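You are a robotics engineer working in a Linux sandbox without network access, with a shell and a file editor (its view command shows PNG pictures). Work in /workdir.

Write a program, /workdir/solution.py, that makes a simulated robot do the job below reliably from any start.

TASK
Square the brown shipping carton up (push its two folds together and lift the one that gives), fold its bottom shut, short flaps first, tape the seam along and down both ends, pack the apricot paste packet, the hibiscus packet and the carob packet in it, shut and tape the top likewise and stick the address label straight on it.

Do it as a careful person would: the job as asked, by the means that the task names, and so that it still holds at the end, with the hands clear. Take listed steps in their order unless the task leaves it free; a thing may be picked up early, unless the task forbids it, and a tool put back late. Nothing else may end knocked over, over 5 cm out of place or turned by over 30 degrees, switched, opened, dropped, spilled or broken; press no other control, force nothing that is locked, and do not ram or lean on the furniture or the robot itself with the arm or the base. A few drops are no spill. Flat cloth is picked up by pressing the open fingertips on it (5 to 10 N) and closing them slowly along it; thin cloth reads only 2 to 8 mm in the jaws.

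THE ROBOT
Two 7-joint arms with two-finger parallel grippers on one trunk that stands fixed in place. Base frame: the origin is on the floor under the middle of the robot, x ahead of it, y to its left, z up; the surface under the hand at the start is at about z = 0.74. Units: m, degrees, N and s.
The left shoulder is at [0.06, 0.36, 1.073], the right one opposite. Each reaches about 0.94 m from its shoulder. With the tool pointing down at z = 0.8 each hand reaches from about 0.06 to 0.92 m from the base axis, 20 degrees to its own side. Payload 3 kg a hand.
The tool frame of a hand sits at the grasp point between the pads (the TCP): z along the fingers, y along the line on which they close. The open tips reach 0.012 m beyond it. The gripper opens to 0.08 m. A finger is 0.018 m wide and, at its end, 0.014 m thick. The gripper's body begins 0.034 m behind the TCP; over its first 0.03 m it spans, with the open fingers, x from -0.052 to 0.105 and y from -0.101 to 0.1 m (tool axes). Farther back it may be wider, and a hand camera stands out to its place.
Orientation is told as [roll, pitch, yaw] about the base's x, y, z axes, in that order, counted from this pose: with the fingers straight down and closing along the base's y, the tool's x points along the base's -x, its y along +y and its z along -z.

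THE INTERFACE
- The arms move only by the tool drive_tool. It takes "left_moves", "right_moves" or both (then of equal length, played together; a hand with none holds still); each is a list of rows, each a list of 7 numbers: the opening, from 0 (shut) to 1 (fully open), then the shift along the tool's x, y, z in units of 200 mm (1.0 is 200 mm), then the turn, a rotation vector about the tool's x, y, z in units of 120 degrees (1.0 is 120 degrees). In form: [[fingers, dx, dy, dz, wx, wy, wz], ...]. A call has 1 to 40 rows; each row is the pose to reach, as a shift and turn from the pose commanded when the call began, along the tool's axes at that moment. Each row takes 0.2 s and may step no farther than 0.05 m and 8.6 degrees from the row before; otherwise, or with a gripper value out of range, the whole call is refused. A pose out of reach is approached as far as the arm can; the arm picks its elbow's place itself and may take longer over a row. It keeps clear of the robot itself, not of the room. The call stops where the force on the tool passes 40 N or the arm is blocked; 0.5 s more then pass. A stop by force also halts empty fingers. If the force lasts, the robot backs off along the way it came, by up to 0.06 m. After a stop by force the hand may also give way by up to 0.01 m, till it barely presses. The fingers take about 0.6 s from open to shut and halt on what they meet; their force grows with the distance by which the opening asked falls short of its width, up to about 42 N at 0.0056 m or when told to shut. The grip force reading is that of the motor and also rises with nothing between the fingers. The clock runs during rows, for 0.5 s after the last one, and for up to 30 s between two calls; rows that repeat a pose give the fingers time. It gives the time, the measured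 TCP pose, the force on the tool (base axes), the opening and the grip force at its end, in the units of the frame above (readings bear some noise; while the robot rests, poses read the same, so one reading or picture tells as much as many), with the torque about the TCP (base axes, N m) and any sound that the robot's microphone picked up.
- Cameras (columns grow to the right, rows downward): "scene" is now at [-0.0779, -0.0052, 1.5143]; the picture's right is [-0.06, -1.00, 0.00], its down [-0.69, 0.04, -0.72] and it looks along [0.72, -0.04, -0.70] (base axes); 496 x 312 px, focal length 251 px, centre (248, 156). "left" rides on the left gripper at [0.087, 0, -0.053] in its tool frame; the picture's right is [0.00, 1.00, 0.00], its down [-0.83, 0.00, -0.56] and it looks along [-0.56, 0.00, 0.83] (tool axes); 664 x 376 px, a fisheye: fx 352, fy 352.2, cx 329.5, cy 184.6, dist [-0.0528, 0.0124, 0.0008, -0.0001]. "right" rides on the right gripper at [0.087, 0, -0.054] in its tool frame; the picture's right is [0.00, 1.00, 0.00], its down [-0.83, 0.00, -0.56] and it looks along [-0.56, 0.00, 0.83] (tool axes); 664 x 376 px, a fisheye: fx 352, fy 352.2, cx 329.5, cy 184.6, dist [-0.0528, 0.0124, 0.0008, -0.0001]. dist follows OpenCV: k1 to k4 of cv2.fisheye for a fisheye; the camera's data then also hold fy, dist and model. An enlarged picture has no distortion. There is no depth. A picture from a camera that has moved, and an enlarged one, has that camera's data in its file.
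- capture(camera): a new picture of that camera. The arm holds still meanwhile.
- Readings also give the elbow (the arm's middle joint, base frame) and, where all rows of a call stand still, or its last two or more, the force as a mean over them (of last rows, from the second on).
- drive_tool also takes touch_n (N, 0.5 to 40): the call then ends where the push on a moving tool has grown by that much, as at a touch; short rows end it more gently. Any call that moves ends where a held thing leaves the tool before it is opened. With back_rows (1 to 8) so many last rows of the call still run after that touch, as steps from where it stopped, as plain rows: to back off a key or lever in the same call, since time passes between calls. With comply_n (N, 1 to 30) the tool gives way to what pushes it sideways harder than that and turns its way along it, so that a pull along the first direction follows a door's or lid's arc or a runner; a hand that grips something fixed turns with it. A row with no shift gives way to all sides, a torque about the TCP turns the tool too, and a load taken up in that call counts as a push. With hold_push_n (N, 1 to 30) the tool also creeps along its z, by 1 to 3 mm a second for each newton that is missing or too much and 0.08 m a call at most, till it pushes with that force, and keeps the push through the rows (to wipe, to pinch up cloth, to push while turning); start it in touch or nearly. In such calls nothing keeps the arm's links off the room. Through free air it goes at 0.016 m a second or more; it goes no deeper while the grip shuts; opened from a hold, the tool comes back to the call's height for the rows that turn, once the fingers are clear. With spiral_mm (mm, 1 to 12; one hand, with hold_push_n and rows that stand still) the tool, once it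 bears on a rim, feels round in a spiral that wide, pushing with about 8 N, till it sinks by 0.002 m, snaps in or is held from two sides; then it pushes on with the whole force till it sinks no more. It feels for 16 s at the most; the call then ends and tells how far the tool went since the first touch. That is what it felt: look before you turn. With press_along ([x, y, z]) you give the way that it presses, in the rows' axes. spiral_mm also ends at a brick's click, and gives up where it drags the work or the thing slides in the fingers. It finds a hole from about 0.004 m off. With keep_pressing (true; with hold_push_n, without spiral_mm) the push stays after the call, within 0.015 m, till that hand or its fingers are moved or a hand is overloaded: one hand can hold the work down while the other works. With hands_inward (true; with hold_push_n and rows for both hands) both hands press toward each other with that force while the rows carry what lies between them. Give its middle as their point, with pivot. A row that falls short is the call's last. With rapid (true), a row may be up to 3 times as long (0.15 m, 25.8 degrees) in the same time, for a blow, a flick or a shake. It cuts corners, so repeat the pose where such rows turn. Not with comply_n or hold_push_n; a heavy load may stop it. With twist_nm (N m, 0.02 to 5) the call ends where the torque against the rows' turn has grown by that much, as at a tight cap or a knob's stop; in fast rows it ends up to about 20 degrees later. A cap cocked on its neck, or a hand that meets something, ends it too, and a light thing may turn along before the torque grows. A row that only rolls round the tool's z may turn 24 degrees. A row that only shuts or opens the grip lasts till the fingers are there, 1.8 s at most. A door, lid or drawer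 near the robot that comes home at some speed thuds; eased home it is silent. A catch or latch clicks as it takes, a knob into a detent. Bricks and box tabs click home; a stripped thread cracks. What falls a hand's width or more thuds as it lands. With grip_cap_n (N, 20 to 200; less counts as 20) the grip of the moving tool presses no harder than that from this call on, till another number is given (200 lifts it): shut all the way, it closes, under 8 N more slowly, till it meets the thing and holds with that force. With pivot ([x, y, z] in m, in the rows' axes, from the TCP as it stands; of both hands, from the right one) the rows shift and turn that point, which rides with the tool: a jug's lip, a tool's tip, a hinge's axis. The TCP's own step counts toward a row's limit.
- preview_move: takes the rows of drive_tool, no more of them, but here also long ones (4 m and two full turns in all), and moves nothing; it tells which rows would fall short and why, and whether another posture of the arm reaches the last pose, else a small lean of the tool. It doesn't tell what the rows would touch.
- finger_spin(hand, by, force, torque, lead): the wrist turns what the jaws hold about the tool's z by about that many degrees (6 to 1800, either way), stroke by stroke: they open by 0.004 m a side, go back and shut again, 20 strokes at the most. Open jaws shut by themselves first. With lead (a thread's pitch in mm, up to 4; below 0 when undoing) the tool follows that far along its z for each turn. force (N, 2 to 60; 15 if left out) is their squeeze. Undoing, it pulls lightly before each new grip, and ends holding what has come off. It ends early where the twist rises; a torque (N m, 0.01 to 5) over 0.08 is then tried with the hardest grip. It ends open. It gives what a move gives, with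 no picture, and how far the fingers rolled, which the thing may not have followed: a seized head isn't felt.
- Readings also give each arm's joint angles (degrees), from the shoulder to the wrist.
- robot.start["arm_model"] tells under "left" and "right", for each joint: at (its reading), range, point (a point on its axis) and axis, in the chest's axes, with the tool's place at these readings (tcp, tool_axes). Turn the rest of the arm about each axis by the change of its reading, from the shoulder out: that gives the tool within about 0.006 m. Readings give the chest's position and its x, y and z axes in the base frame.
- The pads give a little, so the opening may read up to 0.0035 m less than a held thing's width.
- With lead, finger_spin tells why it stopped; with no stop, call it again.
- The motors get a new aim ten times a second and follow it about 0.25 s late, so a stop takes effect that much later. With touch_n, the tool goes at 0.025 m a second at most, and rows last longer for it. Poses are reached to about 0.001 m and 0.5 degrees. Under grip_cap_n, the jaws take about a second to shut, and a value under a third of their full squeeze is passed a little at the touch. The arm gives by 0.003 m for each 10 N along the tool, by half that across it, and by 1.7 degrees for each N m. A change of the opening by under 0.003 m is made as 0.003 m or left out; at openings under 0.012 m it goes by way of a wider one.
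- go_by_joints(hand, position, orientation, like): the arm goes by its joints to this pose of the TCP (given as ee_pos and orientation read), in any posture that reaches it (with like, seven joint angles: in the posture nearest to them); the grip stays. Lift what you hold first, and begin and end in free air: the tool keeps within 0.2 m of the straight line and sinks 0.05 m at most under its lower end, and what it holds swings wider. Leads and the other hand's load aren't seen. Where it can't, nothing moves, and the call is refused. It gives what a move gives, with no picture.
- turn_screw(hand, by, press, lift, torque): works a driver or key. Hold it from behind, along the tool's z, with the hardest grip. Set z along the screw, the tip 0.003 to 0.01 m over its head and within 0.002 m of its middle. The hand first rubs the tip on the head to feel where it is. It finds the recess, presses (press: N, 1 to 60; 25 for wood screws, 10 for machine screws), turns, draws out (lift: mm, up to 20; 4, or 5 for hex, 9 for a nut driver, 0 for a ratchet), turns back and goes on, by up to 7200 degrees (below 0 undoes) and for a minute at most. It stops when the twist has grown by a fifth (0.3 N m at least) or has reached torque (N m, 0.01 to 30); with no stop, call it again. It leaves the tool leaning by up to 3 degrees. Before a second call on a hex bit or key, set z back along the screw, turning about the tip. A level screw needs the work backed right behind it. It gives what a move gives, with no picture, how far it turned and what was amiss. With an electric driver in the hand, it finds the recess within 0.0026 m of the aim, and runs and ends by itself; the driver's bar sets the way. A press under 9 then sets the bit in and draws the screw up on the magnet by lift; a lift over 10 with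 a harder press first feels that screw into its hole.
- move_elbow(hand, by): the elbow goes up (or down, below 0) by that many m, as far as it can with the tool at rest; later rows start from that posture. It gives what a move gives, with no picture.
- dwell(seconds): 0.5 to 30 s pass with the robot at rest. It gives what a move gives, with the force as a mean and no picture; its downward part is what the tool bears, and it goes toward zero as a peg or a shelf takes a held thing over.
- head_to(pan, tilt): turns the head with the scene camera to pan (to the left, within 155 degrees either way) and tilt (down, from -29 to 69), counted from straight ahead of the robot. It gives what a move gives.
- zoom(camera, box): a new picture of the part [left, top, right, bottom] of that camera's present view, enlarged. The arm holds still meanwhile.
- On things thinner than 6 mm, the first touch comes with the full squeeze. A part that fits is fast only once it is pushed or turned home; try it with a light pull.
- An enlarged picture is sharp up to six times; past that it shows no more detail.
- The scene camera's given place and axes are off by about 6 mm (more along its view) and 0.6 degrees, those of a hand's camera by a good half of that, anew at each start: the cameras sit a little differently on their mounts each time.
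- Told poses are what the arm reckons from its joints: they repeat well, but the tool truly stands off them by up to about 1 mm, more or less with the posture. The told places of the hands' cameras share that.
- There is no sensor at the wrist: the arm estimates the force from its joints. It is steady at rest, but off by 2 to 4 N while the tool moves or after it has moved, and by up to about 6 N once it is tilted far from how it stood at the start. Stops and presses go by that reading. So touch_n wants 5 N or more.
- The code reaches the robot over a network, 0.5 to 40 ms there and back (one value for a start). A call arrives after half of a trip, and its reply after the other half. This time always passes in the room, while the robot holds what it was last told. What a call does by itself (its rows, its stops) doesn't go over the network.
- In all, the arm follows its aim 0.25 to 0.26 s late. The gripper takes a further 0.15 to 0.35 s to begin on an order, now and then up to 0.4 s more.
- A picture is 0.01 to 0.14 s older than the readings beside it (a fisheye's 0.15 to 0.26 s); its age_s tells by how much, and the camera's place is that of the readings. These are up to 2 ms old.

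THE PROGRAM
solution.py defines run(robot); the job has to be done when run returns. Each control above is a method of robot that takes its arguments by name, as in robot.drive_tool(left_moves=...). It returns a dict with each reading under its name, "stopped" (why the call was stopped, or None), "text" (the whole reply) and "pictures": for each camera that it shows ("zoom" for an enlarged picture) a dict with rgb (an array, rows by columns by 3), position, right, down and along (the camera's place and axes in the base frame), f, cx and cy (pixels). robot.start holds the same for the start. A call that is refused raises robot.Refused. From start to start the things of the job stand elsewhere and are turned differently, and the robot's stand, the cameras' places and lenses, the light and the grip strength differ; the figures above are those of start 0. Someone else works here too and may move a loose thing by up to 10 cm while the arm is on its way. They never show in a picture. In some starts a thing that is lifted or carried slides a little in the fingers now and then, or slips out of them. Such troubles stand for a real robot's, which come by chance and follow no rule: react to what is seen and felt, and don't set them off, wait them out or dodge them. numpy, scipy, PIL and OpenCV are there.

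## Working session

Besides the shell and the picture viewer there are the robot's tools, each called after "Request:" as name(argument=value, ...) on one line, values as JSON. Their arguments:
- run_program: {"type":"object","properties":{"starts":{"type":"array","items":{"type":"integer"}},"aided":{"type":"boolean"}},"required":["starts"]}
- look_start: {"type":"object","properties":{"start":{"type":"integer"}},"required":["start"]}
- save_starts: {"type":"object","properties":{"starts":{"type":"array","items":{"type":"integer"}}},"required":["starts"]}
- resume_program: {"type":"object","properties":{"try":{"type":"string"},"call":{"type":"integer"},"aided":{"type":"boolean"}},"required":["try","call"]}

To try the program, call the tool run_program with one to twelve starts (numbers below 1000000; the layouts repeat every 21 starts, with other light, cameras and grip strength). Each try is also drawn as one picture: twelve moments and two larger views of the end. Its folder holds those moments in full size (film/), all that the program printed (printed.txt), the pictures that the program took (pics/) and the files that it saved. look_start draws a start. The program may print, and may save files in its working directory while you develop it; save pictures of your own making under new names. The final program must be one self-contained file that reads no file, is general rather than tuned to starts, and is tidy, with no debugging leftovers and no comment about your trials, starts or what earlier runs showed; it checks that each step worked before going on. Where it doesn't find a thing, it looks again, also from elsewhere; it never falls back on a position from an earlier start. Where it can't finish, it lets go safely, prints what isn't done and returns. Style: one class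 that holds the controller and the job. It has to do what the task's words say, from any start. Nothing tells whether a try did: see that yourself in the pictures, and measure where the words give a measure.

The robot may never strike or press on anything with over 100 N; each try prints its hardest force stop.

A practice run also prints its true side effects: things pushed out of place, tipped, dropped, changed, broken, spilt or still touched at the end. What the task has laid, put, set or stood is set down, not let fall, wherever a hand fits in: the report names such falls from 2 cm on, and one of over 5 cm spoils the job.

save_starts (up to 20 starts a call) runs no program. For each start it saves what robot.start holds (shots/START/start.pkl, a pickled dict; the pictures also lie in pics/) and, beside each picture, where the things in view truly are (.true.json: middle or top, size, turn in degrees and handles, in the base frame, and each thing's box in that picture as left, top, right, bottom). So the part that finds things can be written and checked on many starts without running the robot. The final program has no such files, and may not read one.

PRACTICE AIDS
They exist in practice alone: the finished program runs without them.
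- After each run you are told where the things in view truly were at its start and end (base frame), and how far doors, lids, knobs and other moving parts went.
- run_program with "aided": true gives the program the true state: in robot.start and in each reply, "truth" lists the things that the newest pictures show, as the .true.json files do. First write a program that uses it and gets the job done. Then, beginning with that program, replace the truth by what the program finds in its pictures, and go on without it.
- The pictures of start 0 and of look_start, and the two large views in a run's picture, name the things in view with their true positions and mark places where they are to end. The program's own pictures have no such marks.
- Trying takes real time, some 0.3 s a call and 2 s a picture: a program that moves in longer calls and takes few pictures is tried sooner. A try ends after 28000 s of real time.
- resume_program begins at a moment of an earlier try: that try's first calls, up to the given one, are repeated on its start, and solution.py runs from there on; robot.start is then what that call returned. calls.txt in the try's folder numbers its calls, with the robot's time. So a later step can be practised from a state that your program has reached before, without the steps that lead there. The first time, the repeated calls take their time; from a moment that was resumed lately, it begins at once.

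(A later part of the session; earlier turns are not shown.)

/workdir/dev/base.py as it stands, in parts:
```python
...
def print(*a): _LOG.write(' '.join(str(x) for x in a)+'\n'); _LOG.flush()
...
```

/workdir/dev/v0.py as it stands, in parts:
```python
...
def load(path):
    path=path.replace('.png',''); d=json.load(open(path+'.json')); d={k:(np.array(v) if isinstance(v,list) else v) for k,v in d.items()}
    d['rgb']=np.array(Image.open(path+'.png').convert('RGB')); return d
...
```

```bash
cd /workdir; cat src/a_see.py src/d_look.py
```

```text
TABLE, TABLE_WIDTH, TABLE_DEPTH, WORK_DEPTH = 0.74, 1.25, 0.85, 0.46
HALF_LONG, HALF_WIDE, WALL, FLAP, BOARD = 0.105, 0.07, 0.101, 0.07, 0.0035
HALF_FLAT, HALF_TUBE = HALF_LONG + HALF_WIDE, WALL / 2 + FLAP
LABEL_LONG, LABEL_WIDE, FEEDER, TRAY = 0.114, 0.076, 0.075, 0.004
CUBE = np.array([(x, y, z) for x in (-1, 1) for y in (-1, 1) for z in (-1, 1)], float)

# Colours as log(red / green), log(blue / green) and log(brightness), each counted from the table's own.
PALETTE = {"table": [(0, 0, 0), (0, -0.02, -0.6)],
           "grey": [(0.15, 0.08, -0.15), (0.15, 0.07, 0.5)],
           "dark": [(0.09, 0.15, -0.75), (0.12, 0.05, -1.4)],
           "brown": [(0.36, -0.26, -0.1), (0.5, -0.5, -0.2), (0.48, -0.3, -0.8)],
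           "orange": [(0.64, -1.1, -0.4), (0.62, -0.85, -0.45)],
           "red": [(1.35, -0.1, -0.6), (1.0, 0.12, -0.5)]}


def project(picture, points):
    d = points - picture["position"]
    x, y, z = d @ picture["right"], d @ picture["down"], d @ picture["along"]
    scale = 1 / np.maximum(z, 1e-3)
    if picture.get("model") == "fisheye":
        r = np.hypot(x, y) + 1e-9
        angle = np.arctan2(r, z)
        scale = angle * np.polyval([*picture["dist"][::-1], 1], angle ** 2) / r
    return np.stack([picture["cx"] + picture["f"] * x * scale, picture["cy"] + picture.get("fy", picture["f"]) * y * scale], -1)


def tints(rgb):
    logs = np.log(cv2.GaussianBlur(rgb.astype(np.float32), (0, 0), 0.9) + 5)
    return np.dstack([logs[..., 0] - logs[..., 1], logs[..., 2] - logs[..., 1], logs.mean(2)])


def table_tint(picture):
    """The table is the largest greenish surface in view."""
    pixels = tints(picture["rgb"]).reshape(-1, 3)
    pixels = pixels[(pixels[:, 2] > 3.6) & (pixels[:, 1] < 0.15)]
    tint = np.median(pixels[pixels[:, 0] < np.percentile(pixels[:, 0], 4)], 0)
    for _ in range(4):
        tint = np.median(pixels[np.hypot(*(pixels - tint)[:, :2].T) < 0.07], 0)
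    return tint


def chart(picture, tint, blind, table, centre, span, pitch, blur=0.1):
    """A picture redrawn on the level plane through centre: for each colour +1 where it shows, -1 where another does,
    and 0 where nothing is seen, the spheres in blind are in the way or the view passes in front of the table."""
    steps, eye = np.arange(-span, span, pitch), np.asarray(picture["position"])
    points = centre + steps[None, :, None] * X + steps[:, None, None] * Y
    pixels = project(picture, points).astype(np.float32)
    seen = cv2.remap(np.ones(picture["rgb"].shape[:2], np.float32), pixels, None, cv2.INTER_NEAREST)
    rays = (points - eye) / np.linalg.norm(points - eye, axis=2, keepdims=True)
    for *ball, radius in blind:
        seen[rays @ (ball - eye) > math.sqrt(max(1e-6, (ball - eye) @ (ball - eye) - radius ** 2))] = 0
    if table is not None:
        seen[(eye + rays * (TABLE - eye[2]) / rays[..., 2:] - table) @ heading(table[2]) < -0.01] = 0
    shades = cv2.remap(tints(picture["rgb"]), pixels, None, cv2.INTER_LINEAR) - np.float32(tint)
    apart = {colour: np.min([np.linalg.norm((shades - np.float32(sample)) * np.float32((1, 1, 0.3)), axis=2)
                             for sample in samples], 0) for colour, samples in PALETTE.items()}
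    best, second = np.sort(list(apart.values()), 0)[:2]
    view = {colour: seen * cv2.GaussianBlur(np.tanh((np.where(d > best, best, second) - d) / 0.06), (0, 0), blur) for colour, d in apart.items()}
    view["pale"] = -np.maximum(view["dark"], view["table"])
    view["table"] = np.maximum(view["table"], -0.1)
    view["crack"] = seen * np.maximum(0, cv2.GaussianBlur(shades[..., 2], (0, 0), 0.006 / pitch) - shades[..., 2])
    return {"eye": eye, "corner": centre - (span, span, 0), "pitch": pitch, "seen": seen, **view}


def stencils(view, parts):
    """For each colour the pixels of a chart that convex parts (colour, corners) cover; later parts hide earlier ones."""
    canvas, colours = np.zeros(view["seen"].shape, np.uint8), list(dict(parts))
    for colour, corners in parts:
        rays = corners - view["eye"]
        cast = view["eye"] - view["corner"] + rays * ((view["corner"][2] - view["eye"][2]) / rays[:, 2:])
        outline = cv2.convexHull(np.round(cast[:, :2] * 16 / view["pitch"]).astype(np.int32))
        cv2.fillConvexPoly(canvas, outline, 1 + colours.index(colour), shift=4)
    return {colour: (canvas == 1 + k).view(np.uint8) for k, colour in enumerate(colours)}


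def agreement(views, parts):
    """The area over which the charts show the parts' colours, less that over which they show others."""
    return sum(cv2.mean(view[colour], mask)[0] * cv2.countNonZero(mask) * view["pitch"] ** 2
               for view in views for colour, mask in stencils(view, parts).items())


def likeness(views, parts):
    """1 where the parts show in their colours and those end at their edges, 0 or less where they don't show."""
    score = seen = whole = 0
    for view in views:
        rim = np.ones((1 + 2 * round(0.01 / view["pitch"]),) * 2, np.uint8)
        for colour, mask in stencils(view, parts).items():
            inside, around = mask > 0, cv2.dilate(mask, rim) > mask
            score += view[colour][inside].sum() - (view[colour] + view["seen"])[around].sum() * inside.sum() / max(1, around.sum())
            seen += view["seen"][inside].sum()
            whole += inside.sum() / len(views)
    return score / max(seen, 0.6 * whole, 1)


def descend(cost, guess, steps, tries=400):
    """The values near a guess at which a cost is least."""
    steps = np.asarray(steps, float)
    for scale in (1, 0.4):
        simplex = np.vstack([guess, guess + scale * np.diag(steps)]) / steps
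        guess = steps * minimize(lambda values: cost(*values * steps), simplex[0], method="Nelder-Mead",
                                 options={"initial_simplex": simplex, "xatol": 0.02, "fatol": 1e9, "maxfev": tries}).x
    return guess


def fit(views, model, guess, steps=(0.01, 0.01, 5, 12, 12)):
    return descend(lambda *values: -agreement(views, model(*values)), vec(*guess), steps[:len(guess)])


def search(views, model, colour, size, allowed, yaws=range(0, 360, 10), extra=()):
    """Fits of a model to the likeliest patches of a colour that are about size across; allowed(x, y) tells where."""
    def turned(x, y, *_):
        return max(((x, y, yaw, *extra) for yaw in yaws), key=lambda seed: agreement(views, model(*seed)))

    pitch, corner = views[0]["pitch"], views[0]["corner"]
    patches = np.maximum(sum(view[colour] for view in views) / np.maximum(1, sum(view["seen"] for view in views)), 0)
    patches = cv2.GaussianBlur(patches, (0, 0), size / pitch / 3) - cv2.GaussianBlur(patches, (0, 0), size / pitch)
    rows, columns = np.nonzero((patches == cv2.dilate(patches, np.ones((9, 9)))) & (patches > 0.03))
    peaks = [corner[:2] + pitch * vec(columns[k], rows[k]) for k in np.argsort(-patches[rows, columns])]
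    seeds = [turned(*peak) for peak in [peak for peak in peaks if allowed(*peak)][:8]]
    seeds.sort(key=lambda seed: -likeness(views, model(*seed)))
    return [fit(views, model, turned(*fit(views, model, seed))) for seed in seeds[:3]]


def block(x, y, yaw, middle, half):
    """Corners of a block whose middle is given in the frame that stands on the table at x, y, turned by yaw."""
    return vec(x, y, TABLE) + (CUBE * half + middle) @ turn(Z, yaw).T


def outline(place, half):
    """Points round a rectangle just over the table, as spheres of no size."""
    corners = block(*place, (0, 0, 0.01), (*half, 0))[[0, 2, 6, 4]]
    return np.vstack([beads(a, b, 9, 0) for a, b in zip(corners, np.roll(corners, 1, 0))])


def disc(x, y, radius, low, high):
    return np.array([(x + radius * cos(a), y + radius * sin(a), TABLE + z) for a in range(0, 360, 20) for z in (low, high)])


def table_model(x, y, yaw):
    """x, y: the middle of the front edge; yaw: from there to the back."""
    return [("table", block(x, y, yaw, (TABLE_DEPTH / 2, 0, -0.01), (TABLE_DEPTH / 2, TABLE_WIDTH / 2, 0.01)))]


def flat_model(x, y, yaw, raised_mm=0.0):
    return [("brown", block(x, y, yaw, (0, 0, 0.006 + raised_mm / 1000), (*half, 0.006)))
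            for half in ((HALF_FLAT, WALL / 2), (HALF_FLAT - 0.005, HALF_TUBE - 0.001))]


def slots_model(x, y, yaw):
    """The slots between the upper layer's flaps: they lie nearer to the fold that stays on the table."""
    return [("crack", block(x, y, yaw, (HALF_WIDE - HALF_LONG, side * 0.085, 0.011), (0.007, 0.03, 0))) for side in (-1, 1)]


def run_in(angle):
    """How far the fold that stays down is pushed along the table while the short walls rise by angle."""
    return min(0.08, 2 * HALF_WIDE * (1 - cos(angle)))


def tube_model(x, y, yaw, angle):
    """x, y, yaw: the place of the flat carton from which the tube would have been raised."""
    angle = min(angle, 120)
    bottom = block(x, y, yaw, (run_in(angle) - HALF_WIDE, 0, 0), (HALF_LONG + 0.002, HALF_TUBE - 0.001, 0))
    return [("brown", np.vstack([bottom, bottom + 2 * HALF_WIDE * (heading(yaw) * cos(angle) + Z * sin(angle)) + 2 * BOARD * Z]))]


def box_model(rim):
    """The carton standing up to rim, its short and long flaps bent inwards from upright by so many degrees."""
    def model(x, y, yaw, short, long):
        half_height = (rim - TABLE) / 2
        parts = [block(x, y, yaw, (0, 0, half_height), (HALF_LONG + BOARD, HALF_WIDE + BOARD, half_height))]
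        for side in range(4):
            half, width, bend = (HALF_WIDE, HALF_LONG, long) if side % 2 else (HALF_LONG, HALF_WIDE, short)
            out = heading(yaw + 90 * side)
            up = Z * cos(bend) - out * sin(bend)
            parts.append(vec(x, y, rim) + out * (half + BOARD / 2) + up * FLAP / 2
                         + CUBE @ [up * FLAP / 2, left_of(out) * width, np.cross(up, left_of(out)) * BOARD / 2])
        return [("brown", part) for part in parts]
    return model


def gun_model(x, y, yaw):
    """x, y: the middle of the roll; yaw: from the handle to the head."""
    return [("red", block(x, y, yaw, (-0.126, -0.022, 0.029), (0.064, 0.011, 0.015))),
            ("orange", disc(x, y, 0.053, 0.005, 0.053)), ("red", disc(x, y, 0.036, 0.056, 0.058))]


def label_model(x, y, yaw):
    """x, y: the middle of the label; yaw: from its free end to the feeder's back."""
    return [("dark", block(x, y, yaw, (0.028, 0, FEEDER / 2), (0.052, 0.056, FEEDER / 2))),
            ("pale", block(x, y, yaw, (0.003, 0, FEEDER), (LABEL_LONG / 2 + 0.003, LABEL_WIDE / 2 + 0.002, 0)))]


def packet_model(colour, length, width, height):
    return lambda x, y, yaw: [(colour, block(x, y, yaw, (0, 0, TRAY + height / 2), (length / 2, width / 2, height / 2)))]


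LIKE = 0.25

PACKETS = {"apricot paste packet": ("orange", 0.112, 0.052, 0.03), "hibiscus packet": ("red", 0.1, 0.052, 0.04),
           "carob packet": ("brown", 0.09, 0.05, 0.036)}

# For each thing its model and the colour, size and height of the patch that gives it away.
THINGS = {"carton": (flat_model, "brown", 0.25, 0.01), "label": (label_model, "grey", 0.08, FEEDER), "tape gun": (gun_model, "red", 0.07, 0.058),
          **{name: (packet_model(colour, *size), colour, 0.06, size[2]) for name, (colour, *size) in PACKETS.items()}}

# The blocks that things take up.
BULK = {"label": [(0.028, 0, 0, 0.057, 0.06, FEEDER), (0, 0, FEEDER, 0.057, 0.042, 0)], "tray": [(0, 0, 0, 0.135, 0.075, 0.012)],
        "tape gun": [(0.03, -0.008, 0, 0.087, 0.062, 0.058), (-0.12, -0.022, 0, 0.07, 0.011, 0.044)],
        **{name: [(0, 0, 0, length / 2, width / 2, TRAY + height)] for name, (_, length, width, height) in PACKETS.items()}}

    # ---------------------------------------------------------------- looking

    def blind(self, camera):
        """Spheres round the parts of the robot that a camera may have in view."""
        return np.vstack([carried(fingers(self.aim[hand][2]), *self.pose(hand)) + (0, 0, 0, 0.004) if hand == camera else
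                          spheres(hand, self.reading(hand, "joint angles"), self.aim[hand][2]) + (0, 0, 0, 0.015) for hand in HANDS])

    def shoot(self, camera, corners=None):
        """A new picture with what is needed to chart it; that of the head is enlarged round the given corners."""
        if camera in HANDS:
            self.wait(0.5)
            picture = self.robot.capture(camera=camera)["pictures"][camera]
        else:
            pixels = np.clip(project(self.head, corners), 0, self.head["rgb"].shape[1::-1])
            picture = self.robot.zoom(camera=camera, box=[int(v) for v in (*pixels.min(0), *pixels.max(0))])["pictures"]["zoom"]
            picture = {**picture, **{key: self.skew[0] @ picture[key] for key in ("position", "right", "down", "along")}}
            picture["position"] += self.skew[1]
        return picture, self.tint[camera], self.blind(camera), self.table

    def on_table(self, x, y):
        front, ahead = frame(*self.table)
        return 0 < (vec(x, y, 0) - front) @ ahead < WORK_DEPTH and abs((vec(x, y, 0) - front) @ left_of(ahead)) < TABLE_WIDTH / 2

    def find_table(self, shots):
        views = [chart(*shot, vec(0.8, 0, TABLE), 1.2, 0.01) for shot in shots]
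        rows, columns = np.nonzero(sum(view["table"] for view in views) > 0.5)
        if len(rows) < 1000:
            raise RuntimeError("the table is not in view")
        middle = views[0]["corner"] + 0.01 * vec(np.median(columns), np.median(rows), 0)
        fits = [fit(views, table_model, (*(middle - 0.35 * heading(yaw))[:2], yaw), (0.08, 0.08, 10)) for yaw in range(-60, 61, 30)]
        self.table = max(fits, key=lambda place: agreement(views, table_model(*place)))

    def choose_parks(self):
        """Finds each hand a place that is clear of the walls and of the head's view of the table's middle."""
        front, ahead = frame(*self.table)
        eye, middle = vec(*self.robot.start["pictures"]["scene"]["position"]), front + 0.2 * ahead + 0.05 * left_of(ahead) + 0.85 * Z
        view = np.array([(*(eye + (middle - eye) * f), 0.27 * f) for f in np.linspace(0.2, 1, 12)])
        for hand in HANDS:
            goals = [{hand: (SHOULDER[hand] + 0.42 * heading(bearing) + 0.05 * Z, leaning(ahead, 0, -1), 1.0)} for bearing in range(-60, 61, 5)]
            sweeps = [self.sweep(hand, [goal]) for goal in goals]
            costs = [cost + max(0, -gap(balls[4:], view)) / 0.01 + np.linalg.norm(goal[hand][0] - middle) for (cost, balls), goal in zip(sweeps, goals)]
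            self.parks[hand] = goals[np.argmin(costs)][hand]
        self.robot.head_to(pan=yaw_of(middle - eye), tilt=42)
        self.head = self.robot.capture(camera="scene")["pictures"]["scene"]

    def spot(self, name, shot, centre, span, pitch):
        """How like a thing the best match in one picture is, and its place. A good match where it was seen last counts first."""
        model, colour, size, height = THINGS[name]
        views = [chart(*shot, flat(centre) + (TABLE + height) * Z, span, pitch)]
        fits = [fit(views, model, self.places[name])] if name in self.places else []
        if not fits or likeness(views, model(*fits[0])) < 0.45:
            fits += search(views, model, colour, size, self.on_table)
        return max(((likeness(views, model(*place)), place) for place in fits if abs(place - centre)[:2].max() < span - 0.04),
                   key=lambda match: match[0], default=(-1, None))

    def survey(self, *names):
        """Looks for things from the parking places and, while one is missing, from along the table's edge."""
        front, ahead = frame(*self.table)
        self.park()
        shots = [self.shoot(hand) for hand in HANDS] + [self.shoot("scene", block(*self.table, (0.25, 0, 0.05), (0.25, 0.62, 0.05)))]
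        viewpoints = [("left", 0.33), ("right", -0.3), ("left", 0.05), ("right", -0.05)]
        while True:
            for name in list(names):
                sightings = [self.spot(name, shot, front + 0.23 * ahead, 0.65, 0.003) for shot in shots]
                best, place = max(sightings, key=lambda sighting: sighting[0])
                if best > LIKE:
                    near = [other for like, other in sightings if like > 0.7 * best and math.dist(other[:2], place[:2]) < 0.03]
                    self.places[name] = vec(*np.mean(near, 0)[:2], place[2])
                    names = [other for other in names if other != name]
            if not names:
                return
            if not viewpoints:
                raise RuntimeError("not found: " + ", ".join(names))
            hand, side = viewpoints.pop(0)
            R = leaning(ahead, 0, -1)
            self.swing_to(hand, self.hover(hand, front + 0.08 * ahead + side * left_of(ahead), R, 1.1), R)
            shots = [self.shoot(hand)]
            self.park(hand)

    def see_carton(self, model, *guesses):
        """The carton's place and shape in the head's picture, near one of the guesses or wherever it has got to."""
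        x, y, yaw, *shape = guesses[0]
        shot = self.shoot("scene", block(x, y, 0, (0, 0, 0.12), (0.24, 0.28, 0.12)))
        views = [chart(*shot, vec(x, y, TABLE + 0.08), 0.36, 0.0016, blur=1.5)]
        fits = [fit(views, model, guess) for guess in guesses]
        if max(likeness(views, model(*values)) for values in fits) < 0.5:
            fits += search(views, model, "brown", 0.2, self.on_table, yaw + vec(-24, -12, 0, 12, 24), shape)
        values = max(fits, key=lambda values: agreement(views, model(*values)))
        if likeness(views, model(*values)) < 0.3:
            raise RuntimeError("the carton does not have the shape that it should")
        return values

    def see_flat(self, *guesses):
        self.park()
        self.places["carton"] = self.see_carton(flat_model, *guesses)
        return self.places["carton"]

    def see_box(self, place, short, long):
        """Measures the standing carton; the arguments tell where it is expected and how its flaps are bent."""
        self.park()
        values = self.see_carton(box_model(self.rim), (*place, short, long))
        self.box, self.bends = values[:3], values[3:]

    def measure_flat(self):
        """Measures the flat carton from two opposite sides, so that a hand camera's errors cancel, and sets the head right by it."""
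        self.skew = np.eye(3), np.zeros(3)
        before = self.see_flat(self.places["carton"])
        centre = frame(*before)[0]
        hand = min(HANDS, key=lambda hand: np.linalg.norm(centre - SHOULDER[hand]))
        out = unit(flat(centre - SHOULDER[hand]))
        fits, slots = [], 0
        for d in (left_of(out), -left_of(out)):
            self.approach({hand: (centre - 0.08 * out - 0.11 * d + 1.02 * Z, leaning(d, 0, -1), 1.0)}, height=1.02)
            views = [chart(*self.shoot(hand), centre + (TABLE + 0.01) * Z, 0.3, 0.0012, blur=2)]
            fits.append(fit(views, flat_model, before))
            slots += agreement(views, slots_model(*fits[-1])) - agreement(views, slots_model(*fits[-1] + 180 * Z))
        after = self.see_flat(before)
        if math.dist(before[:2], after[:2]) > 0.012 or math.dist(fits[0][:2], fits[1][:2]) > 0.025:
            raise RuntimeError("the carton has moved")
        seen, true = self.see_carton(flat_model, (*after, 0)), np.mean(fits, 0)
        spin = turn(Z, true[2] - seen[2])
        self.skew = spin, flat(true) - spin @ flat(seen) - Z * seen[3] / 1000
        self.places["carton"] = true + 180 * (slots < 0) * Z

    def reach_for(self, name, grasp, jaws):
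        """Brings a hand close to a thing, looking at it from there until it is where it was thought; gives the grasp."""
        for _ in range(4):
            place = self.places[name]
            goal = grasp(place)
            (hand,) = goal
            near = moved(goal, 0.04 * Z, 0.04, jaws)
            if np.linalg.norm(near[hand][0] - self.aim[hand][0]) < 0.04:
                self.move(near)
            else:
                self.approach(near, goal)
            like, found = self.spot(name, self.shoot(hand), place, 0.22, 0.0012)
            if like > LIKE:
                self.places[name] = found
                if math.dist(found[:2], place[:2]) < 0.02 and abs(wrap(found[2] - place[2], 180)) < 12:
                    return grasp(found)
            else:
                self.survey(name)
        raise RuntimeError(f"the {name} was not where it had been seen")
```

```bash
cd /workdir; cat dev/mk.sh dev/dbg.py dev/sum.sh dev/lg.sh dev/tp.sh dev/ed.py dev/v2.py; ls runs | tail -20; ls runs/053_start0
```

```text
#!/bin/bash
# mk.sh first last tries [run folder to take the state from]
cd /workdir; cat src/a_geo.py src/a_see.py src/b_poses.py src/c_arms.py src/d_look.py src/e_steps.py dev/dbg.py > solution.py
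python3 - "$@" <<'P'
import sys,pickle,base64,zlib
first,last,tries=map(int,sys.argv[1:4]); s='\ndef run(robot):\n    j=Dev(robot)\n'
if len(sys.argv)>4:
    d=pickle.load(open('%s/state%02d.pkl'%(sys.argv[4],first),'rb')); print('resume at call',d['n'])
    s+='    import base64,zlib; d=pickle.loads(zlib.decompress(base64.b64decode(%r))); j.robot.n=d.pop("n"); j.__dict__.update(d)\n'%base64.b64encode(zlib.compress(pickle.dumps({**d,'head':{**d['head'],'rgb':0*d['head']['rgb']}})))
open('solution.py','a').write(s+'    j.drive(%d,%d,%d)\n'%(first,last,tries))
P
python3 -m pyflakes solution.py 2>/dev/null; python3 -c "import ast;ast.parse(open('solution.py').read())"


# ---- development helpers
import sys, pickle, copy, traceback
_LOG=open('log.txt','w')
def log(*a): _LOG.write(' '.join(str(x) for x in a)+'\n'); _LOG.flush()
def truth(out): return {t['name'].replace('brown shipping carton','C').strip():t for t in out.get('truth',[])}
def fmt(a,k=1,n=0): return '['+' '.join('%.*f'%(n,x*k) for x in a)+']'
def where():
    f=sys._getframe(); names=[]
    while f:
        n=f.f_code.co_name
        if n not in ('where','f','<module>','<listcomp>','<genexpr>','<lambda>','<dictcomp>','run','drive','move'): names.append(n)
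        if n=='drive': break
        f=f.f_back
    return '.'.join(names[::-1])
def true_place(T,name):
    k={'carton':'C','label':'address label','tape gun':'red tape gun'}.get(name,name)
    if k not in T: return None
    c=vec(*T[k]['centre']); y=T[k]['yaw']; a=heading(y)
    if name=='carton': c=c+0.07*a
    if name=='label': y+=90
    if name=='tape gun': c=c+0.037*a+0.006*left_of(a)
    return vec(c[0],c[1],y)
class Spy:
    def __init__(s,r): s.r=r; s.start=r.start; s.Refused=r.Refused; s.n=0; s.T=truth(r.start)
    def __getattr__(s,name):
        def f(**kw):
            s.n+=1
            try: o=getattr(s.r,name)(**kw)
            except s.Refused as e: log('#%d'%s.n,where(),name,'REFUSED',str(e)[:200]); raise
            s.T.update(truth(o)); T=truth(o); line='#%d t%.0f %s %s'%(s.n,o.get('time',-1),where(),name[:2])
            for h in HANDS:
                if h+'_moves' in kw or kw.get('hand')==h: line+=' | %s%s F%s T%s o%.1f q%s'%(h[0].upper(),fmt(o[h+'_ee_pos'],1000),fmt(o[h+'_wrist_force']),fmt(o[h+'_torque'],1,2),1000*o[h+'_opening'],fmt(o[h+'_joint angles']))
            line+=' || '+' '.join('%s=%.0f'%(''.join(w[0] for w in n.split()[1:]),t['now']) for n,t in sorted(T.items()) if 'now' in t and abs(t['now'])>1.5 and 'back wall' not in n)
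            if 'C' in T: line+=' C%s y%.0f t%s'%(fmt(T['C']['centre'],1000),T['C']['yaw'],T['C']['tilt'])
            if 'left_opening' in o and o['left_grip_force']>8 and o['left_opening']>0.01:
                Rh=Rotation.from_euler('xyz',o['left_orientation'],degrees=True).as_matrix()@TOOL_DOWN
                for n,t in T.items():
                    d=Rh.T@(vec(*t.get('centre',(0,0,0)))-o['left_ee_pos'])
                    if (n=='red tape gun' and np.linalg.norm(d)<0.12) or (n.endswith('packet') and np.linalg.norm(d)<0.04): line+=' HELD '+n[:5]+fmt(d,1000)
            log(line)
            note=[l[:200] for l in o['text'].split('\n') if name in('drive_tool','go_by_joints','dwell') and not l.startswith(('left_','right_','time','chest','head','truth','left joints','right joints','stops so far'))]
            if note: log('   NOTE',s.n,note)
            return o
        return f
class Dev(Job):
    def __init__(s,robot): super().__init__(Spy(robot)); s.k=0; s.dump=[]
    def shoot(s,camera,corners=None):
        shot=super().shoot(camera,corners); s.k+=1
        pickle.dump({'n':s.robot.n,'camera':camera,'where':where(),'tint':shot[1],'blind':shot[2],'skew':s.skew,'T':s.robot.T,'table':s.table,'places':dict(s.places),'rim':s.rim,'box':s.box,'bends':s.bends},open('shot%03d.pkl'%s.robot.n,'wb')); return shot
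    def spot(s,name,shot,centre,span,pitch):
        like,p=super().spot(name,shot,centre,span,pitch); t=true_place(s.robot.T,name)
        log('   SPOT',name,'%.2f'%like,p is not None and fmt(p*(1000,1000,1)),'err',None if t is None or p is None else fmt((*1000*(p-t)[:2],wrap(p[2]-t[2],180)))); return like,p
    def see_carton(s,model,*guess):
        global likeness
        keep=likeness
        def spy(*a): s.like=keep(*a); return s.like
        likeness=spy
        try: v=super().see_carton(model,*guess)
        finally: likeness=keep
        T=s.robot.T; t=None
        if 'C' in T:
            c=flat(T['C']['centre']); u=heading(T['C']['yaw']); n=left_of(u)
            t=c+0.07*u if model is flat_model else c+u*(0.07-run_in(v[3])) if model is tube_model else c+n*0.0718*np.sign(n@(flat(v[:3])-c))
        log('   SEE',model.__name__,'%.2f'%s.like,fmt(v[:2],1000),fmt(v[2:]),'err',t is not None and fmt((*1000*(v[:2]-t[:2]),wrap(v[2]-T['C']['yaw'],180)),1,1)); return v
    def measure_flat(s):
        super().measure_flat(); t=true_place(s.robot.T,'carton'); p=s.places['carton']
        log('   FLAT',fmt(p*(1000,1000,1)),'skew',fmt(s.skew[1]+s.skew[0]@flat(p)-flat(p),1000,1),'%.1f'%yaw_of(s.skew[0][:,0]),'err',t is not None and fmt((*1000*(p-t)[:2],wrap(p[2]-t[2])),1,1))
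    def best_place(s,costs,yaws):
        p=super().best_place(costs,yaws); log('   PLAN',costs.__name__,fmt(p*(1000,1000,1)),fmt(costs(p),1,1)); return p
    KEEP=('homes','aim','tint','places','parks','loads','table','head','bench','dock','box','bends','skew','rim')
    def drive(s,first=0,last=99,tries=2):
        for k,(what,step) in list(enumerate(s.steps()))[first:last]:
            pickle.dump({'n':s.robot.n,**{a:copy.deepcopy(getattr(s,a)) for a in s.KEEP}},open('state%02d.pkl'%k,'wb'))
            for t in range(tries):
                log('STEP',k,what,'at call',s.robot.n,'t=%.0f'%s.state['time'])
                try: step(); break
                except (RuntimeError,s.robot.Refused) as e:
                    log('FAILED',k,repr(e),'|',' < '.join('%s:%d'%(f.name,f.lineno) for f in traceback.extract_tb(e.__traceback__)[::-1])); print('FAILED',k,what,e)
                    if t==tries-1: return
                    try: s.back_off()
                    except RuntimeError as e: log('BACKOFF FAILED',repr(e))
        log('DONE t=%.0f'%s.state['time'])
#!/bin/bash
# sum.sh run-prefix [pattern]
for d in /workdir/runs/$1*; do echo "== $(basename $d)"; grep -h "${2:-FAILED\|NOTE\|DONE\|FLAT}" $d/log.txt | cut -c1-${3:-220}; done
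#!/bin/bash
# lg.sh run from to : calls from..to without pictures, joint angles kept only with Q=1
awk -v a=$2 -v b=${3:-9999} '/^#/{n=substr($1,2)+0} n>=a && n<=b' /workdir/runs/$1/log.txt | grep -v " dw ||.*shoot\|shoot.* dw\| ca ||\| zo ||" | sed 's/see_carton.see_carton/see/; s/^\(\S* \S* \)[a-z_]*\./\1/' | if [ -z "$Q" ]; then sed 's/ q\[[^]]*\]//g'; else cat; fi | if [ -z "$T" ]; then sed 's/ T\[[^]]*\]//g'; else cat; fi | cut -c1-260
#!/bin/bash
# tp.sh run from to : compact log with torques
T=1 /workdir/dev/lg.sh $1 $2 $3 | grep -v "swing_to\|rise" | sed 's/ || .*C\[/ C[/; s/run_tape.//; s/press_//; s/ dr |//; s/ t90//; s/HELD red t/G/; s/^\(#[0-9]*\) t[0-9]*/\1/' | cut -c1-${W:-150}
def sub(p,a,b):
    p='/workdir/'+p; s=open(p).read(); assert s.count(a)==1,(p,a,s.count(a)); open(p,'w').write(s.replace(a,b))
def redef(p,name,new):
    """replace a def (method or function) by new text"""
    import re
    p='/workdir/'+p; s=open(p).read(); m=re.search(r'^( *)def %s\(.*?(?=^\n+(?:\1)?\S|\Z)'%name,s,re.S|re.M)
    L=s.split('\n'); i=s[:m.start()].count('\n'); ind=len(m.group(1)); j=i+1
    while j<len(L) and (not L[j].strip() or len(L[j])-len(L[j].lstrip())>ind): j+=1
    while not L[j-1].strip(): j-=1
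    open(p,'w').write('\n'.join(L[:i]+(new.strip('\n').split('\n') if new else [])+L[j+(not new):]))
exec(open('/workdir/dev/v0.py').read())
def shots(run): return sorted(int(f[-7:-4]) for f in glob.glob(f'/workdir/runs/{run}/shot*.pkl'))
def shot(run,n):
    d=pickle.load(open(f'/workdir/runs/{run}/shot{n:03d}.pkl','rb'))
    ps=sorted(glob.glob(f'/workdir/runs/{run}/pics/*.png')); ps=ps[-len(shots(run)):]; pic=load(ps[shots(run).index(n)])
    if d['camera']=='scene':
        R,t=d['skew'] if len(d['skew'])==2 else (np.eye(3),d['skew'])
        for k in ('position','right','down','along'): pic[k]=R@pic[k]
        pic['position']=pic['position']+t
    return (pic,d['tint'],d['blind'],d['table']),d
044_start4
045_start0
045_start2
045_start4
046_start0
046_start2
046_start4
047_start0
047_start2
047_start4
048_start0
048_start2
048_start4
049_start0
050_start0
051_start0
052_start0
053_start0
053_start2
053_start4
calls.txt
film
film.png
log.txt
pics
printed.txt
shot007.pkl
shot009.pkl
shot010.pkl
shot011.pkl
shot015.pkl
shot019.pkl
shot022.pkl
shot023.pkl
shot025.pkl
shot027.pkl
shot028.pkl
shot029.pkl
shot030.pkl
shot049.pkl
shot064.pkl
shot075.pkl
shot087.pkl
shot100.pkl
shot105.pkl
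shot122.pkl
shot188.pkl
shot206.pkl
solution.py
state00.pkl
state01.pkl
state02.pkl
state03.pkl
state04.pkl
state05.pkl
state06.pkl
state07.pkl
```

```bash
cd /workdir; W=170 dev/tp.sh 053_start4 120 150 | head -60; echo; W=170 dev/tp.sh 053_start0 100 190 | head -110
```

```text
   SEE model 0.59 [590 338] [11 102 49] err [2.4 -0.6 1.1]
STEP 7 tape the bottom at call 120 t=273
#122 take.reach_for.approach L[410 859 855] F[2 2 -0] T[0.08 0.17 0.03] o56.3 C[575 409 861] y-170
   SPOT tape gun 0.34 [485 806 303] err [1 3 2]
#125 take L[413 866 810] F[1 0 0] T[0.09 0.13 -0.02] o56.3 C[575 409 861] y-170
#126 take L[415 874 776] F[1 1 -0] T[0.05 0.15 -0.16] o56.3 C[575 409 861] y-170
#127 take L[415 874 776] F[-0 2 0] T[-0.23 0.35 -0.28] o22.8 C[575 409 861] y-170 G[-59 17 -4]
#128 take L[414 875 821] F[-1 2 -4] T[0.27 0.12 -0.15] o21.9 C[575 409 861] y-170 G[-59 18 7]
#134 steady.approach R[656 247 1010] F[2 -1 -0] T[0.30 -0.09 0.30] o79.7 C[575 409 861] y-170 G[-54 17 24]
#135 steady R[638 344 990] F[1 -1 -2] T[0.46 -0.13 0.17] o79.7 C[575 409 861] y-170 G[-54 17 24]
#136 steady R[637 344 936] F[1 1 9] T[0.37 0.35 0.19] o66.8 C[576 389 861] y-168 G[-54 18 24]
#137 steady R[637 344 932] F[2 -0 9] T[0.36 0.29 0.32] o67.0 C[576 388 861] y-168 G[-54 18 24]
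#138 steady R[637 344 930] F[1 -2 12] T[0.25 0.38 0.41] o66.8 C[576 388 861] y-168 G[-54 18 24]
#139 steady R[637 344 930] F[1 0 14] T[0.12 0.43 0.26] o66.6 C[576 388 861] y-168 G[-54 18 24]
   SEE <lambda> 0.65 [595 319] [14] err [4.3 1.4 2.1]
#141 L[357 270 1153] F[-1 -3 -6] T[0.55 0.56 0.19] o21.9 C[577 386 861] y-168 G[-42 17 22]
   NOTE 141 ['the right forearm leant on something, up to 42 N', 'hardest press of base, trunk or arm so far: 33 N', 'stopped in row 15 (right hand): the arm was blocked 
FAILED 7 RuntimeError('stopped in row 15 (right hand): the arm was blocked (hand on something outside); the commanded pose is now the measured one') | move:592 < 1180 < t
   NOTE 142 ['hardest press of base, trunk or arm so far: 33 N']
   NOTE 143 ['hardest press of base, trunk or arm so far: 33 N']
   NOTE 144 ['hardest press of base, trunk or arm so far: 33 N']
#145 put_back.approach L[414 872 827] F[-0 1 0] T[-0.27 0.04 -0.18] o21.9 C[577 387 861] y-168 G[-46 17 11]
   NOTE 145 ['hardest press of base, trunk or arm so far: 33 N']
#146 put_back L[414 872 780] F[1 0 1] T[-0.23 0.04 -0.02] o21.9 C[577 387 861] y-168 G[-48 17 -1]
   NOTE 146 ['hardest press of base, trunk or arm so far: 33 N']
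#147 put_back L[414 872 779] F[1 0 -1] T[0.24 0.06 -0.01] o63.8 C[577 387 861] y-168
   NOTE 147 ['hardest press of base, trunk or arm so far: 33 N']
#148 put_back L[410 853 857] F[1 0 -0] T[0.09 0.09 -0.08] o63.8 C[577 387 861] y-168
   NOTE 148 ['hardest press of base, trunk or arm so far: 33 N']
#149 back_off L[410 853 857] F[1 0 -0] T[0.07 0.10 -0.08] o63.8 C[577 387 861] y-168
   NOTE 149 ['hardest press of base, trunk or arm so far: 33 N']
#150 back_off L[408 846 886] F[2 2 0] T[0.21 0.14 -0.21] o63.8 C[577 387 861] y-168
   NOTE 150 ['hardest press of base, trunk or arm so far: 33 N']

   SEE model 0.59 [695 37] [22 105 49] err [0.0 -3.0 -0.3]
STEP 7 tape the bottom at call 100 t=221
#103 take.reach_for.approach L[875 344 855] F[-0 -1 0] T[0.12 -0.06 -0.08] o56.0 C[668 107 861] y-158
   SPOT tape gun 0.55 [904 263 270] err [2 2 1]
#106 take L[876 353 809] F[1 -1 0] T[0.10 0.10 0.10] o56.0 C[668 107 861] y-158
#107 take L[881 359 775] F[-1 -2 -1] T[0.17 -0.12 -0.14] o56.0 C[668 107 861] y-158
#108 take L[881 359 776] F[1 -1 1] T[0.15 -0.14 -0.16] o22.0 C[668 107 861] y-158 G[-61 18 -6]
#109 take L[882 359 820] F[-2 0 -4] T[0.39 -0.06 -0.27] o21.9 C[668 107 861] y-158 G[-61 18 -5]
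#116 steady.approach R[780 -38 1010] F[-1 -1 -0] T[0.46 -0.03 -0.21] o80.0 C[668 107 861] y-158 G[-62 18 -5]
#117 steady R[742 54 990] F[-0 -2 -1] T[0.50 -0.05 -0.13] o80.0 C[668 107 861] y-158 G[-62 17 -4]
#118 steady R[743 55 933] F[-1 1 7] T[0.28 -0.23 -0.07] o66.4 C[664 112 861] y-156 G[-62 18 -5]
#119 steady R[743 55 929] F[-2 0 8] T[0.31 -0.16 -0.02] o66.3 C[664 112 861] y-156 G[-62 18 -5]
#120 steady R[743 55 928] F[-2 0 12] T[0.35 -0.10 -0.03] o66.3 C[664 112 861] y-156 G[-62 18 -5]
#121 steady R[743 55 928] F[-4 -0 18] T[0.35 0.05 -0.01] o66.3 C[664 112 861] y-156 G[-62 17 -5]
   SEE <lambda> 0.65 [692 41] [24] err [-1.2 -5.4 0.4]
#123 L[455 -59 1044] F[2 1 -5] T[0.00 0.15 -0.17] o21.9 C[664 112 861] y-156 G[-61 17 -4]
#124 wall.roll L[468 -54 1043] F[2 -0 -6] T[-0.15 0.09 -0.44] o21.9 C[664 112 861] y-156 G[-61 17 -5]
#125 wall.roll L[471 -52 1043] F[2 -0 -5] T[-0.22 0.11 -0.44] o21.9 C[664 112 861] y-156 G[-61 17 -4]
#126 wall.roll L[474 -51 1043] F[2 -1 -5] T[-0.16 0.26 -0.49] o21.9 C[664 112 861] y-156 G[-61 17 -5]
#127 wall.roll L[477 -50 1043] F[2 -0 -5] T[-0.22 0.31 -0.45] o21.9 C[664 112 861] y-156 G[-61 17 -4]
#128 wall.roll L[478 -49 1043] F[-0 -0 -5] T[-0.29 0.53 -0.54] o21.9 C[664 112 861] y-156 G[-61 17 -5]
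#129 wall.roll L[480 -48 1043] F[-2 0 -5] T[-0.51 0.65 -0.61] o21.9 C[664 112 861] y-156 G[-61 17 -4]
   NOTE 129 ['heard: rip']
#130 wall.roll L[481 -48 1044] F[-4 0 -5] T[-0.50 0.89 -0.52] o21.9 C[664 112 861] y-156 G[-62 17 -4]
#131 roll L[482 -47 1076] F[-1 1 -8] T[-0.51 1.03 -0.69] o21.9 C[665 112 861] y-156 G[-61 18 -4]
   NOTE 131 ['heard: rip, rip']
#132 roll L[493 -42 1097] F[3 0 -6] T[-0.25 0.17 -0.76] o21.9 C[665 112 861] y-156 G[-62 18 -4]
#133 top.roll L[493 -42 1095] F[3 0 -1] T[-0.05 -0.26 -0.60] o21.9 C[665 112 861] y-156 G[-62 17 -5]
   NOTE 133 ['heard: rip']
#134 top.roll L[493 -43 1094] F[3 1 1] T[-0.06 -0.44 -0.56] o21.9 C[665 112 861] y-156 G[-62 17 -4]
#135 roll L[516 -32 1094] F[3 1 0] T[0.04 -0.62 -0.63] o21.9 C[665 112 861] y-156 G[-61 17 -5]
   NOTE 135 ['heard: rip']
#136 let_go.withdraw R[742 54 949] F[-1 -1 -2] T[0.46 -0.28 -0.28] o66.5 C[665 112 861] y-156 G[-62 17 -4]
#137 let_go.withdraw R[809 -91 999] F[0 0 -1] T[0.32 -0.22 -0.17] o66.5 C[664 112 861] y-156 G[-61 17 -4]
#138 top.roll L[587 0 1118] F[3 3 5] T[0.14 -0.35 -0.94] o21.9 C[664 113 861] y-156 G[-61 17 -5]
   NOTE 138 ['heard: rip, rip']
#139 top.roll L[661 34 1130] F[0 1 3] T[-0.38 -0.18 -0.51] o21.9 C[664 114 861] y-156 G[-61 17 -5]
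   NOTE 139 ['heard: rip']
#140 top.roll L[736 69 1126] F[3 1 2] T[-0.38 0.25 -0.73] o21.9 C[664 114 861] y-156 G[-60 17 -4]
   NOTE 140 ['heard: rip, rip']
#141 top.roll L[809 102 1108] F[1 2 0] T[-0.27 0.39 -0.52] o21.9 C[664 114 861] y-156 G[-61 18 -4]
   NOTE 141 ['heard: rip']
#142 top.roll L[876 132 1078] F[4 3 -3] T[-0.44 0.25 -0.68] o21.9 C[664 114 861] y-156 G[-61 18 -5]
   NOTE 142 ['heard: rip, rip']
#143 top.roll L[876 133 1077] F[4 4 -1] T[-0.47 0.49 -0.68] o21.9 C[664 114 861] y-156 G[-61 18 -5]
#144 top.roll L[897 143 1076] F[0 1 -0] T[-0.42 0.54 -0.48] o21.9 C[664 114 861] y-156 G[-60 18 -5]
   NOTE 144 ['heard: rip']
#147 steady.approach R[687 -71 1009] F[-0 -2 -0] T[0.16 0.08 0.07] o80.0 C[664 114 861] y-156 G[-61 19 -5]
#148 steady R[647 19 990] F[-0 -1 -1] T[0.30 0.01 0.05] o80.0 C[664 114 861] y-156 G[-60 19 -5]
#149 steady R[646 20 930] F[0 -1 0] T[0.12 0.07 -0.08] o80.0 C[664 114 861] y-156 G[-61 18 -5]
#150 steady R[646 20 928] F[-1 -2 7] T[0.05 0.08 -0.05] o80.0 C[664 114 861] y-156 G[-60 18 -5]
#151 steady R[646 20 928] F[-3 -3 12] T[0.03 0.12 -0.04] o80.0 C[664 114 861] y-156 G[-60 18 -4]
#152 steady R[646 21 928] F[-4 -4 15] T[0.01 0.16 -0.04] o80.0 C[664 114 861] y-156 G[-60 18 -4]
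#153 roll L[923 154 1049] F[4 1 -5] T[0.06 -0.49 -0.47] o21.9 C[664 114 861] y-156 G[-60 18 -5]
   NOTE 153 ['heard: rip']
#154 wall.roll L[923 154 1049] F[4 1 -5] T[0.07 -0.48 -0.48] o21.9 C[664 114 861] y-156 G[-60 17 -5]
#155 wall.roll L[921 154 1049] F[6 2 -6] T[0.35 -0.82 -0.58] o21.9 C[664 114 861] y-156 G[-60 18 -5]
   NOTE 155 ['heard: rip']
#156 wall.roll L[919 153 1051] F[9 2 -6] T[0.34 -1.05 -0.67] o22.0 C[664 114 861] y-156 G[-61 17 -4]
#157 wall.roll L[918 152 1050] F[9 2 -6] T[0.33 -1.01 -0.69] o22.1 C[664 114 861] y-156 G[-62 17 -5]
#158 wall.roll L[916 152 1050] F[10 2 -6] T[0.33 -1.05 -0.67] o22.3 C[664 114 861] y-156 G[-61 16 -5]
#159 wall.roll L[915 151 1050] F[10 3 -6] T[0.39 -1.05 -0.67] o22.4 C[664 114 861] y-156 G[-62 15 -5]
#160 wall.roll L[914 151 1050] F[10 2 -6] T[0.43 -1.09 -0.77] o22.6 C[664 114 861] y-156 G[-62 15 -5]
#161 wall.roll L[912 150 1051] F[10 4 -6] T[0.39 -1.05 -0.75] o22.7 C[664 114 861] y-156 G[-62 14 -4]
#162 wall.roll L[911 150 1051] F[10 4 -6] T[0.37 -1.16 -0.85] o22.9 C[664 114 861] y-156 G[-63 14 -5]
#163 wall.roll L[910 150 1050] F[11 4 -6] T[0.38 -1.13 -0.84] o22.9 C[664 114 861] y-156 G[-62 13 -5]
#164 wall.roll L[909 149 1050] F[10 4 -7] T[0.40 -1.13 -0.90] o23.1 C[664 114 861] y-156 G[-62 13 -5]
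#165 wall.roll L[909 149 1050] F[10 4 -6] T[0.42 -1.15 -0.89] o23.1 C[664 114 861] y-156 G[-63 13 -5]
#166 wall.roll L[908 148 1050] F[11 4 -7] T[0.40 -1.17 -0.86] o23.3 C[664 114 861] y-156 G[-63 12 -5]
FAILED 7 RuntimeError("the roller did not find the carton's end") | wall:1169 < 1199 < tape:1137 < drive:1351
   NOTE 167 ['heard: rip, snap']
#172 put_back.approach L[888 359 828] F[2 -1 -5] T[0.45 0.27 -0.08] o21.9 C[665 114 861] y-156 G[-63 18 -5]
#173 put_back L[889 359 782] F[0 0 -2] T[0.30 0.10 -0.09] o21.9 C[665 114 861] y-156 G[-63 18 -4]
#174 put_back L[890 359 781] F[-0 0 0] T[0.14 0.17 -0.24] o64.3 C[665 114 861] y-156
#175 put_back L[875 344 860] F[-1 -0 -2] T[-0.09 -0.20 -0.20] o64.3 C[665 114 861] y-156
#176 back_off L[874 344 859] F[-1 -1 -2] T[0.00 -0.21 -0.16] o64.3 C[665 114 861] y-156
#177 back_off L[869 339 887] F[1 0 -1] T[-0.07 0.14 -0.05] o64.3 C[665 114 861] y-156
#178 back_off R[648 21 928] F[2 -0 15] T[0.08 0.09 0.02] o80.0 C[665 114 861] y-156
#179 back_off R[637 15 946] F[0 -0 -1] T[0.19 0.05 0.06] o80.0 C[660 112 861] y-156
STEP 7 tape the bottom at call 183 t=375
#186 take.reach_for.approach L[876 351 856] F[-0 -1 1] T[0.10 -0.03 -0.11] o56.4 C[660 112 861] y-156
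   SPOT tape gun 0.52 [918 261 272] err [2 3 1]
#189 take L[887 348 811] F[-0 -0 -0] T[0.05 -0.05 -0.15] o56.4 C[660 112 861] y-156
#190 take L[891 354 777] F[0 -1 1] T[-0.04 0.13 -0.11] o56.4 C[660 112 861] y-156
```

View /workdir/start0/pics/000_scene.png

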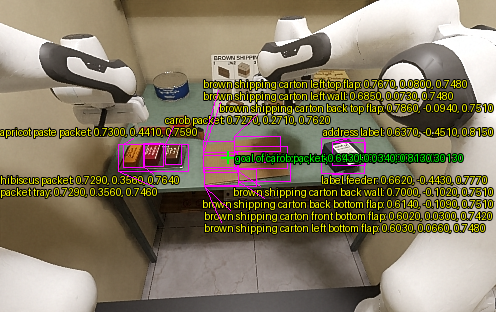

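```bash
cd /workdir; ls shots | tr '\n' ' '; ls shots/0 shots/0/* | head -20; python3 - <<'P'
import json,glob,pickle
for n in (0,2,4):
    for f in glob.glob(f'shots/{n}/**/*.true.json',recursive=True):
        for t in json.load(open(f)):
            if 'gun' in t['name']: print(n,f[-20:],t)
P
head -c 1500 runs/053_start4/calls.txt; grep -n "GUN_TILT\|tilt" old/*.py | head -20; ls old
```

```text
0 1 10 11 12 13 14 15 16 17 18 19 2 20 21 22 25 3 37 4 41 5 6 7 8 9 shots/0/start.pkl

shots/0:
pics
start.pkl

shots/0/pics:
000_left.json
000_left.png
000_left.true.json
000_right.json
000_right.png
000_right.true.json
000_scene.json
000_scene.png
000_scene.true.json
1 1.6 s head_to
2 1.6 s capture
3 2.4 s drive_tool
4 4.0 s go_by_joints
5 6.0 s go_by_joints
6 7.0 s dwell
7 7.0 s capture
8 8.1 s dwell
9 8.1 s capture
10 8.2 s zoom
11 9.4 s zoom
12 12.4 s go_by_joints
13 13.2 s drive_tool
14 14.2 s dwell
15 14.2 s capture
16 20.0 s go_by_joints
17 20.8 s drive_tool
18 21.8 s dwell
19 21.8 s capture
20 23.0 s drive_tool
21 26.4 s go_by_joints
22 26.5 s zoom
23 26.8 s zoom
24 28.1 s dwell
25 28.1 s capture
26 29.2 s dwell
27 29.2 s capture
28 29.2 s zoom
29 52.4 s zoom
30 52.9 s zoom
31 63.2 s go_by_joints
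32 64.9 s go_by_joints
33 67.0 s drive_tool
34 69.4 s drive_tool
35 77.9 s drive_tool
36 79.7 s drive_tool
37 81.2 s drive_tool
38 83.2 s drive_tool
39 87.1 s go_by_joints
40 87.1 s zoom
41 89.7 s go_by_joints
42 92.0 s drive_tool
43 94.4 s drive_tool
44 98.1 s drive_tool
45 99.6 s drive_tool
46 101.6 s drive_tool
47 103.5 s go_by_joints
48 103.6 s zoom
49 106.5 s go_by_joints
50 108.9 s go_by_joints
51 110.4 s go_by_joints
52 111.8 s go_by_joints
53 114.0 s drive_tool
54 115.7 s drive_tool
55 117.4 s drive_tool
56 118.4 s drive_tool
57 127.1 s drive_tool
58 127.9 s drive_tool
59 129.6 s drive_tool
60 130.8 s drive_tool
61 133.2 s go_by_joints
62 135.7 s go_by_joints
63 140.0 s drive_tool
64 146.6 s dwell
65 149.7 s drive_tool
66 150.6 s drive_tool
67 152.0 s drive_tool
68 153.5 s go_by_joints
69 155.0 s go_by_joints
70 155.0 s zoom
71 158.4 s go_by_joints
72 161.3 s go_by_joints
73 163.2 s go_by_joints
74 165.3 s go_by_joints
75 167.2 s dold/a_geo.py:99:    """All joint solutions of a tool pose, sampled along the last joint: angles, elbow tilts, elbows, wrists."""
old/a_geo.py:129:        tilt = np.degrees(np.arccos(np.clip((y4 * level).sum(1) / np.linalg.norm(level, axis=1), -1, 1)))
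old/a_geo.py:130:    return q[ok], tilt[ok], elbow[ok] * mirror, (d + shoulder)[ok] * mirror
old/a_geo.py:133:def strains(q, tilt):
old/a_geo.py:136:    return ((tilt / 45) ** 2 + (np.clip(1 - room / vec(20, 20, 20, 25, 20, 20, 25), 0, 1) ** 2).sum(1) * 2
old/b_move.py:5:ROLLER, GRIP, GUN_TILT = vec(0.141, -0.05, 0), vec(-0.058, -0.016, 0.007), -10
old/b_move.py:81:        q, tilt, elbow, wrist = postures(hand, p, R)
old/b_move.py:84:        cost = strains(q, tilt)
old/c_steps.py:121:        R = axes(-Z * cos(GUN_TILT) + a * sin(GUN_TILT), -a)
old/c_steps.py:134:        return roller + G @ (GRIP - ROLLER), axes(-G[:, 2] * cos(GUN_TILT) + a * sin(GUN_TILT), -a)
old/c_steps.py:138:        R = turn(a, 10) @ axes(-Z * cos(GUN_TILT) + a * sin(GUN_TILT), -a)
a_geo.py
a_see.py
b_move.py
c_steps.pyTraceback (most recent call last):
  File "<stdin>", line 5, in <module>
TypeError: string indices must be integers, not 'str'
```

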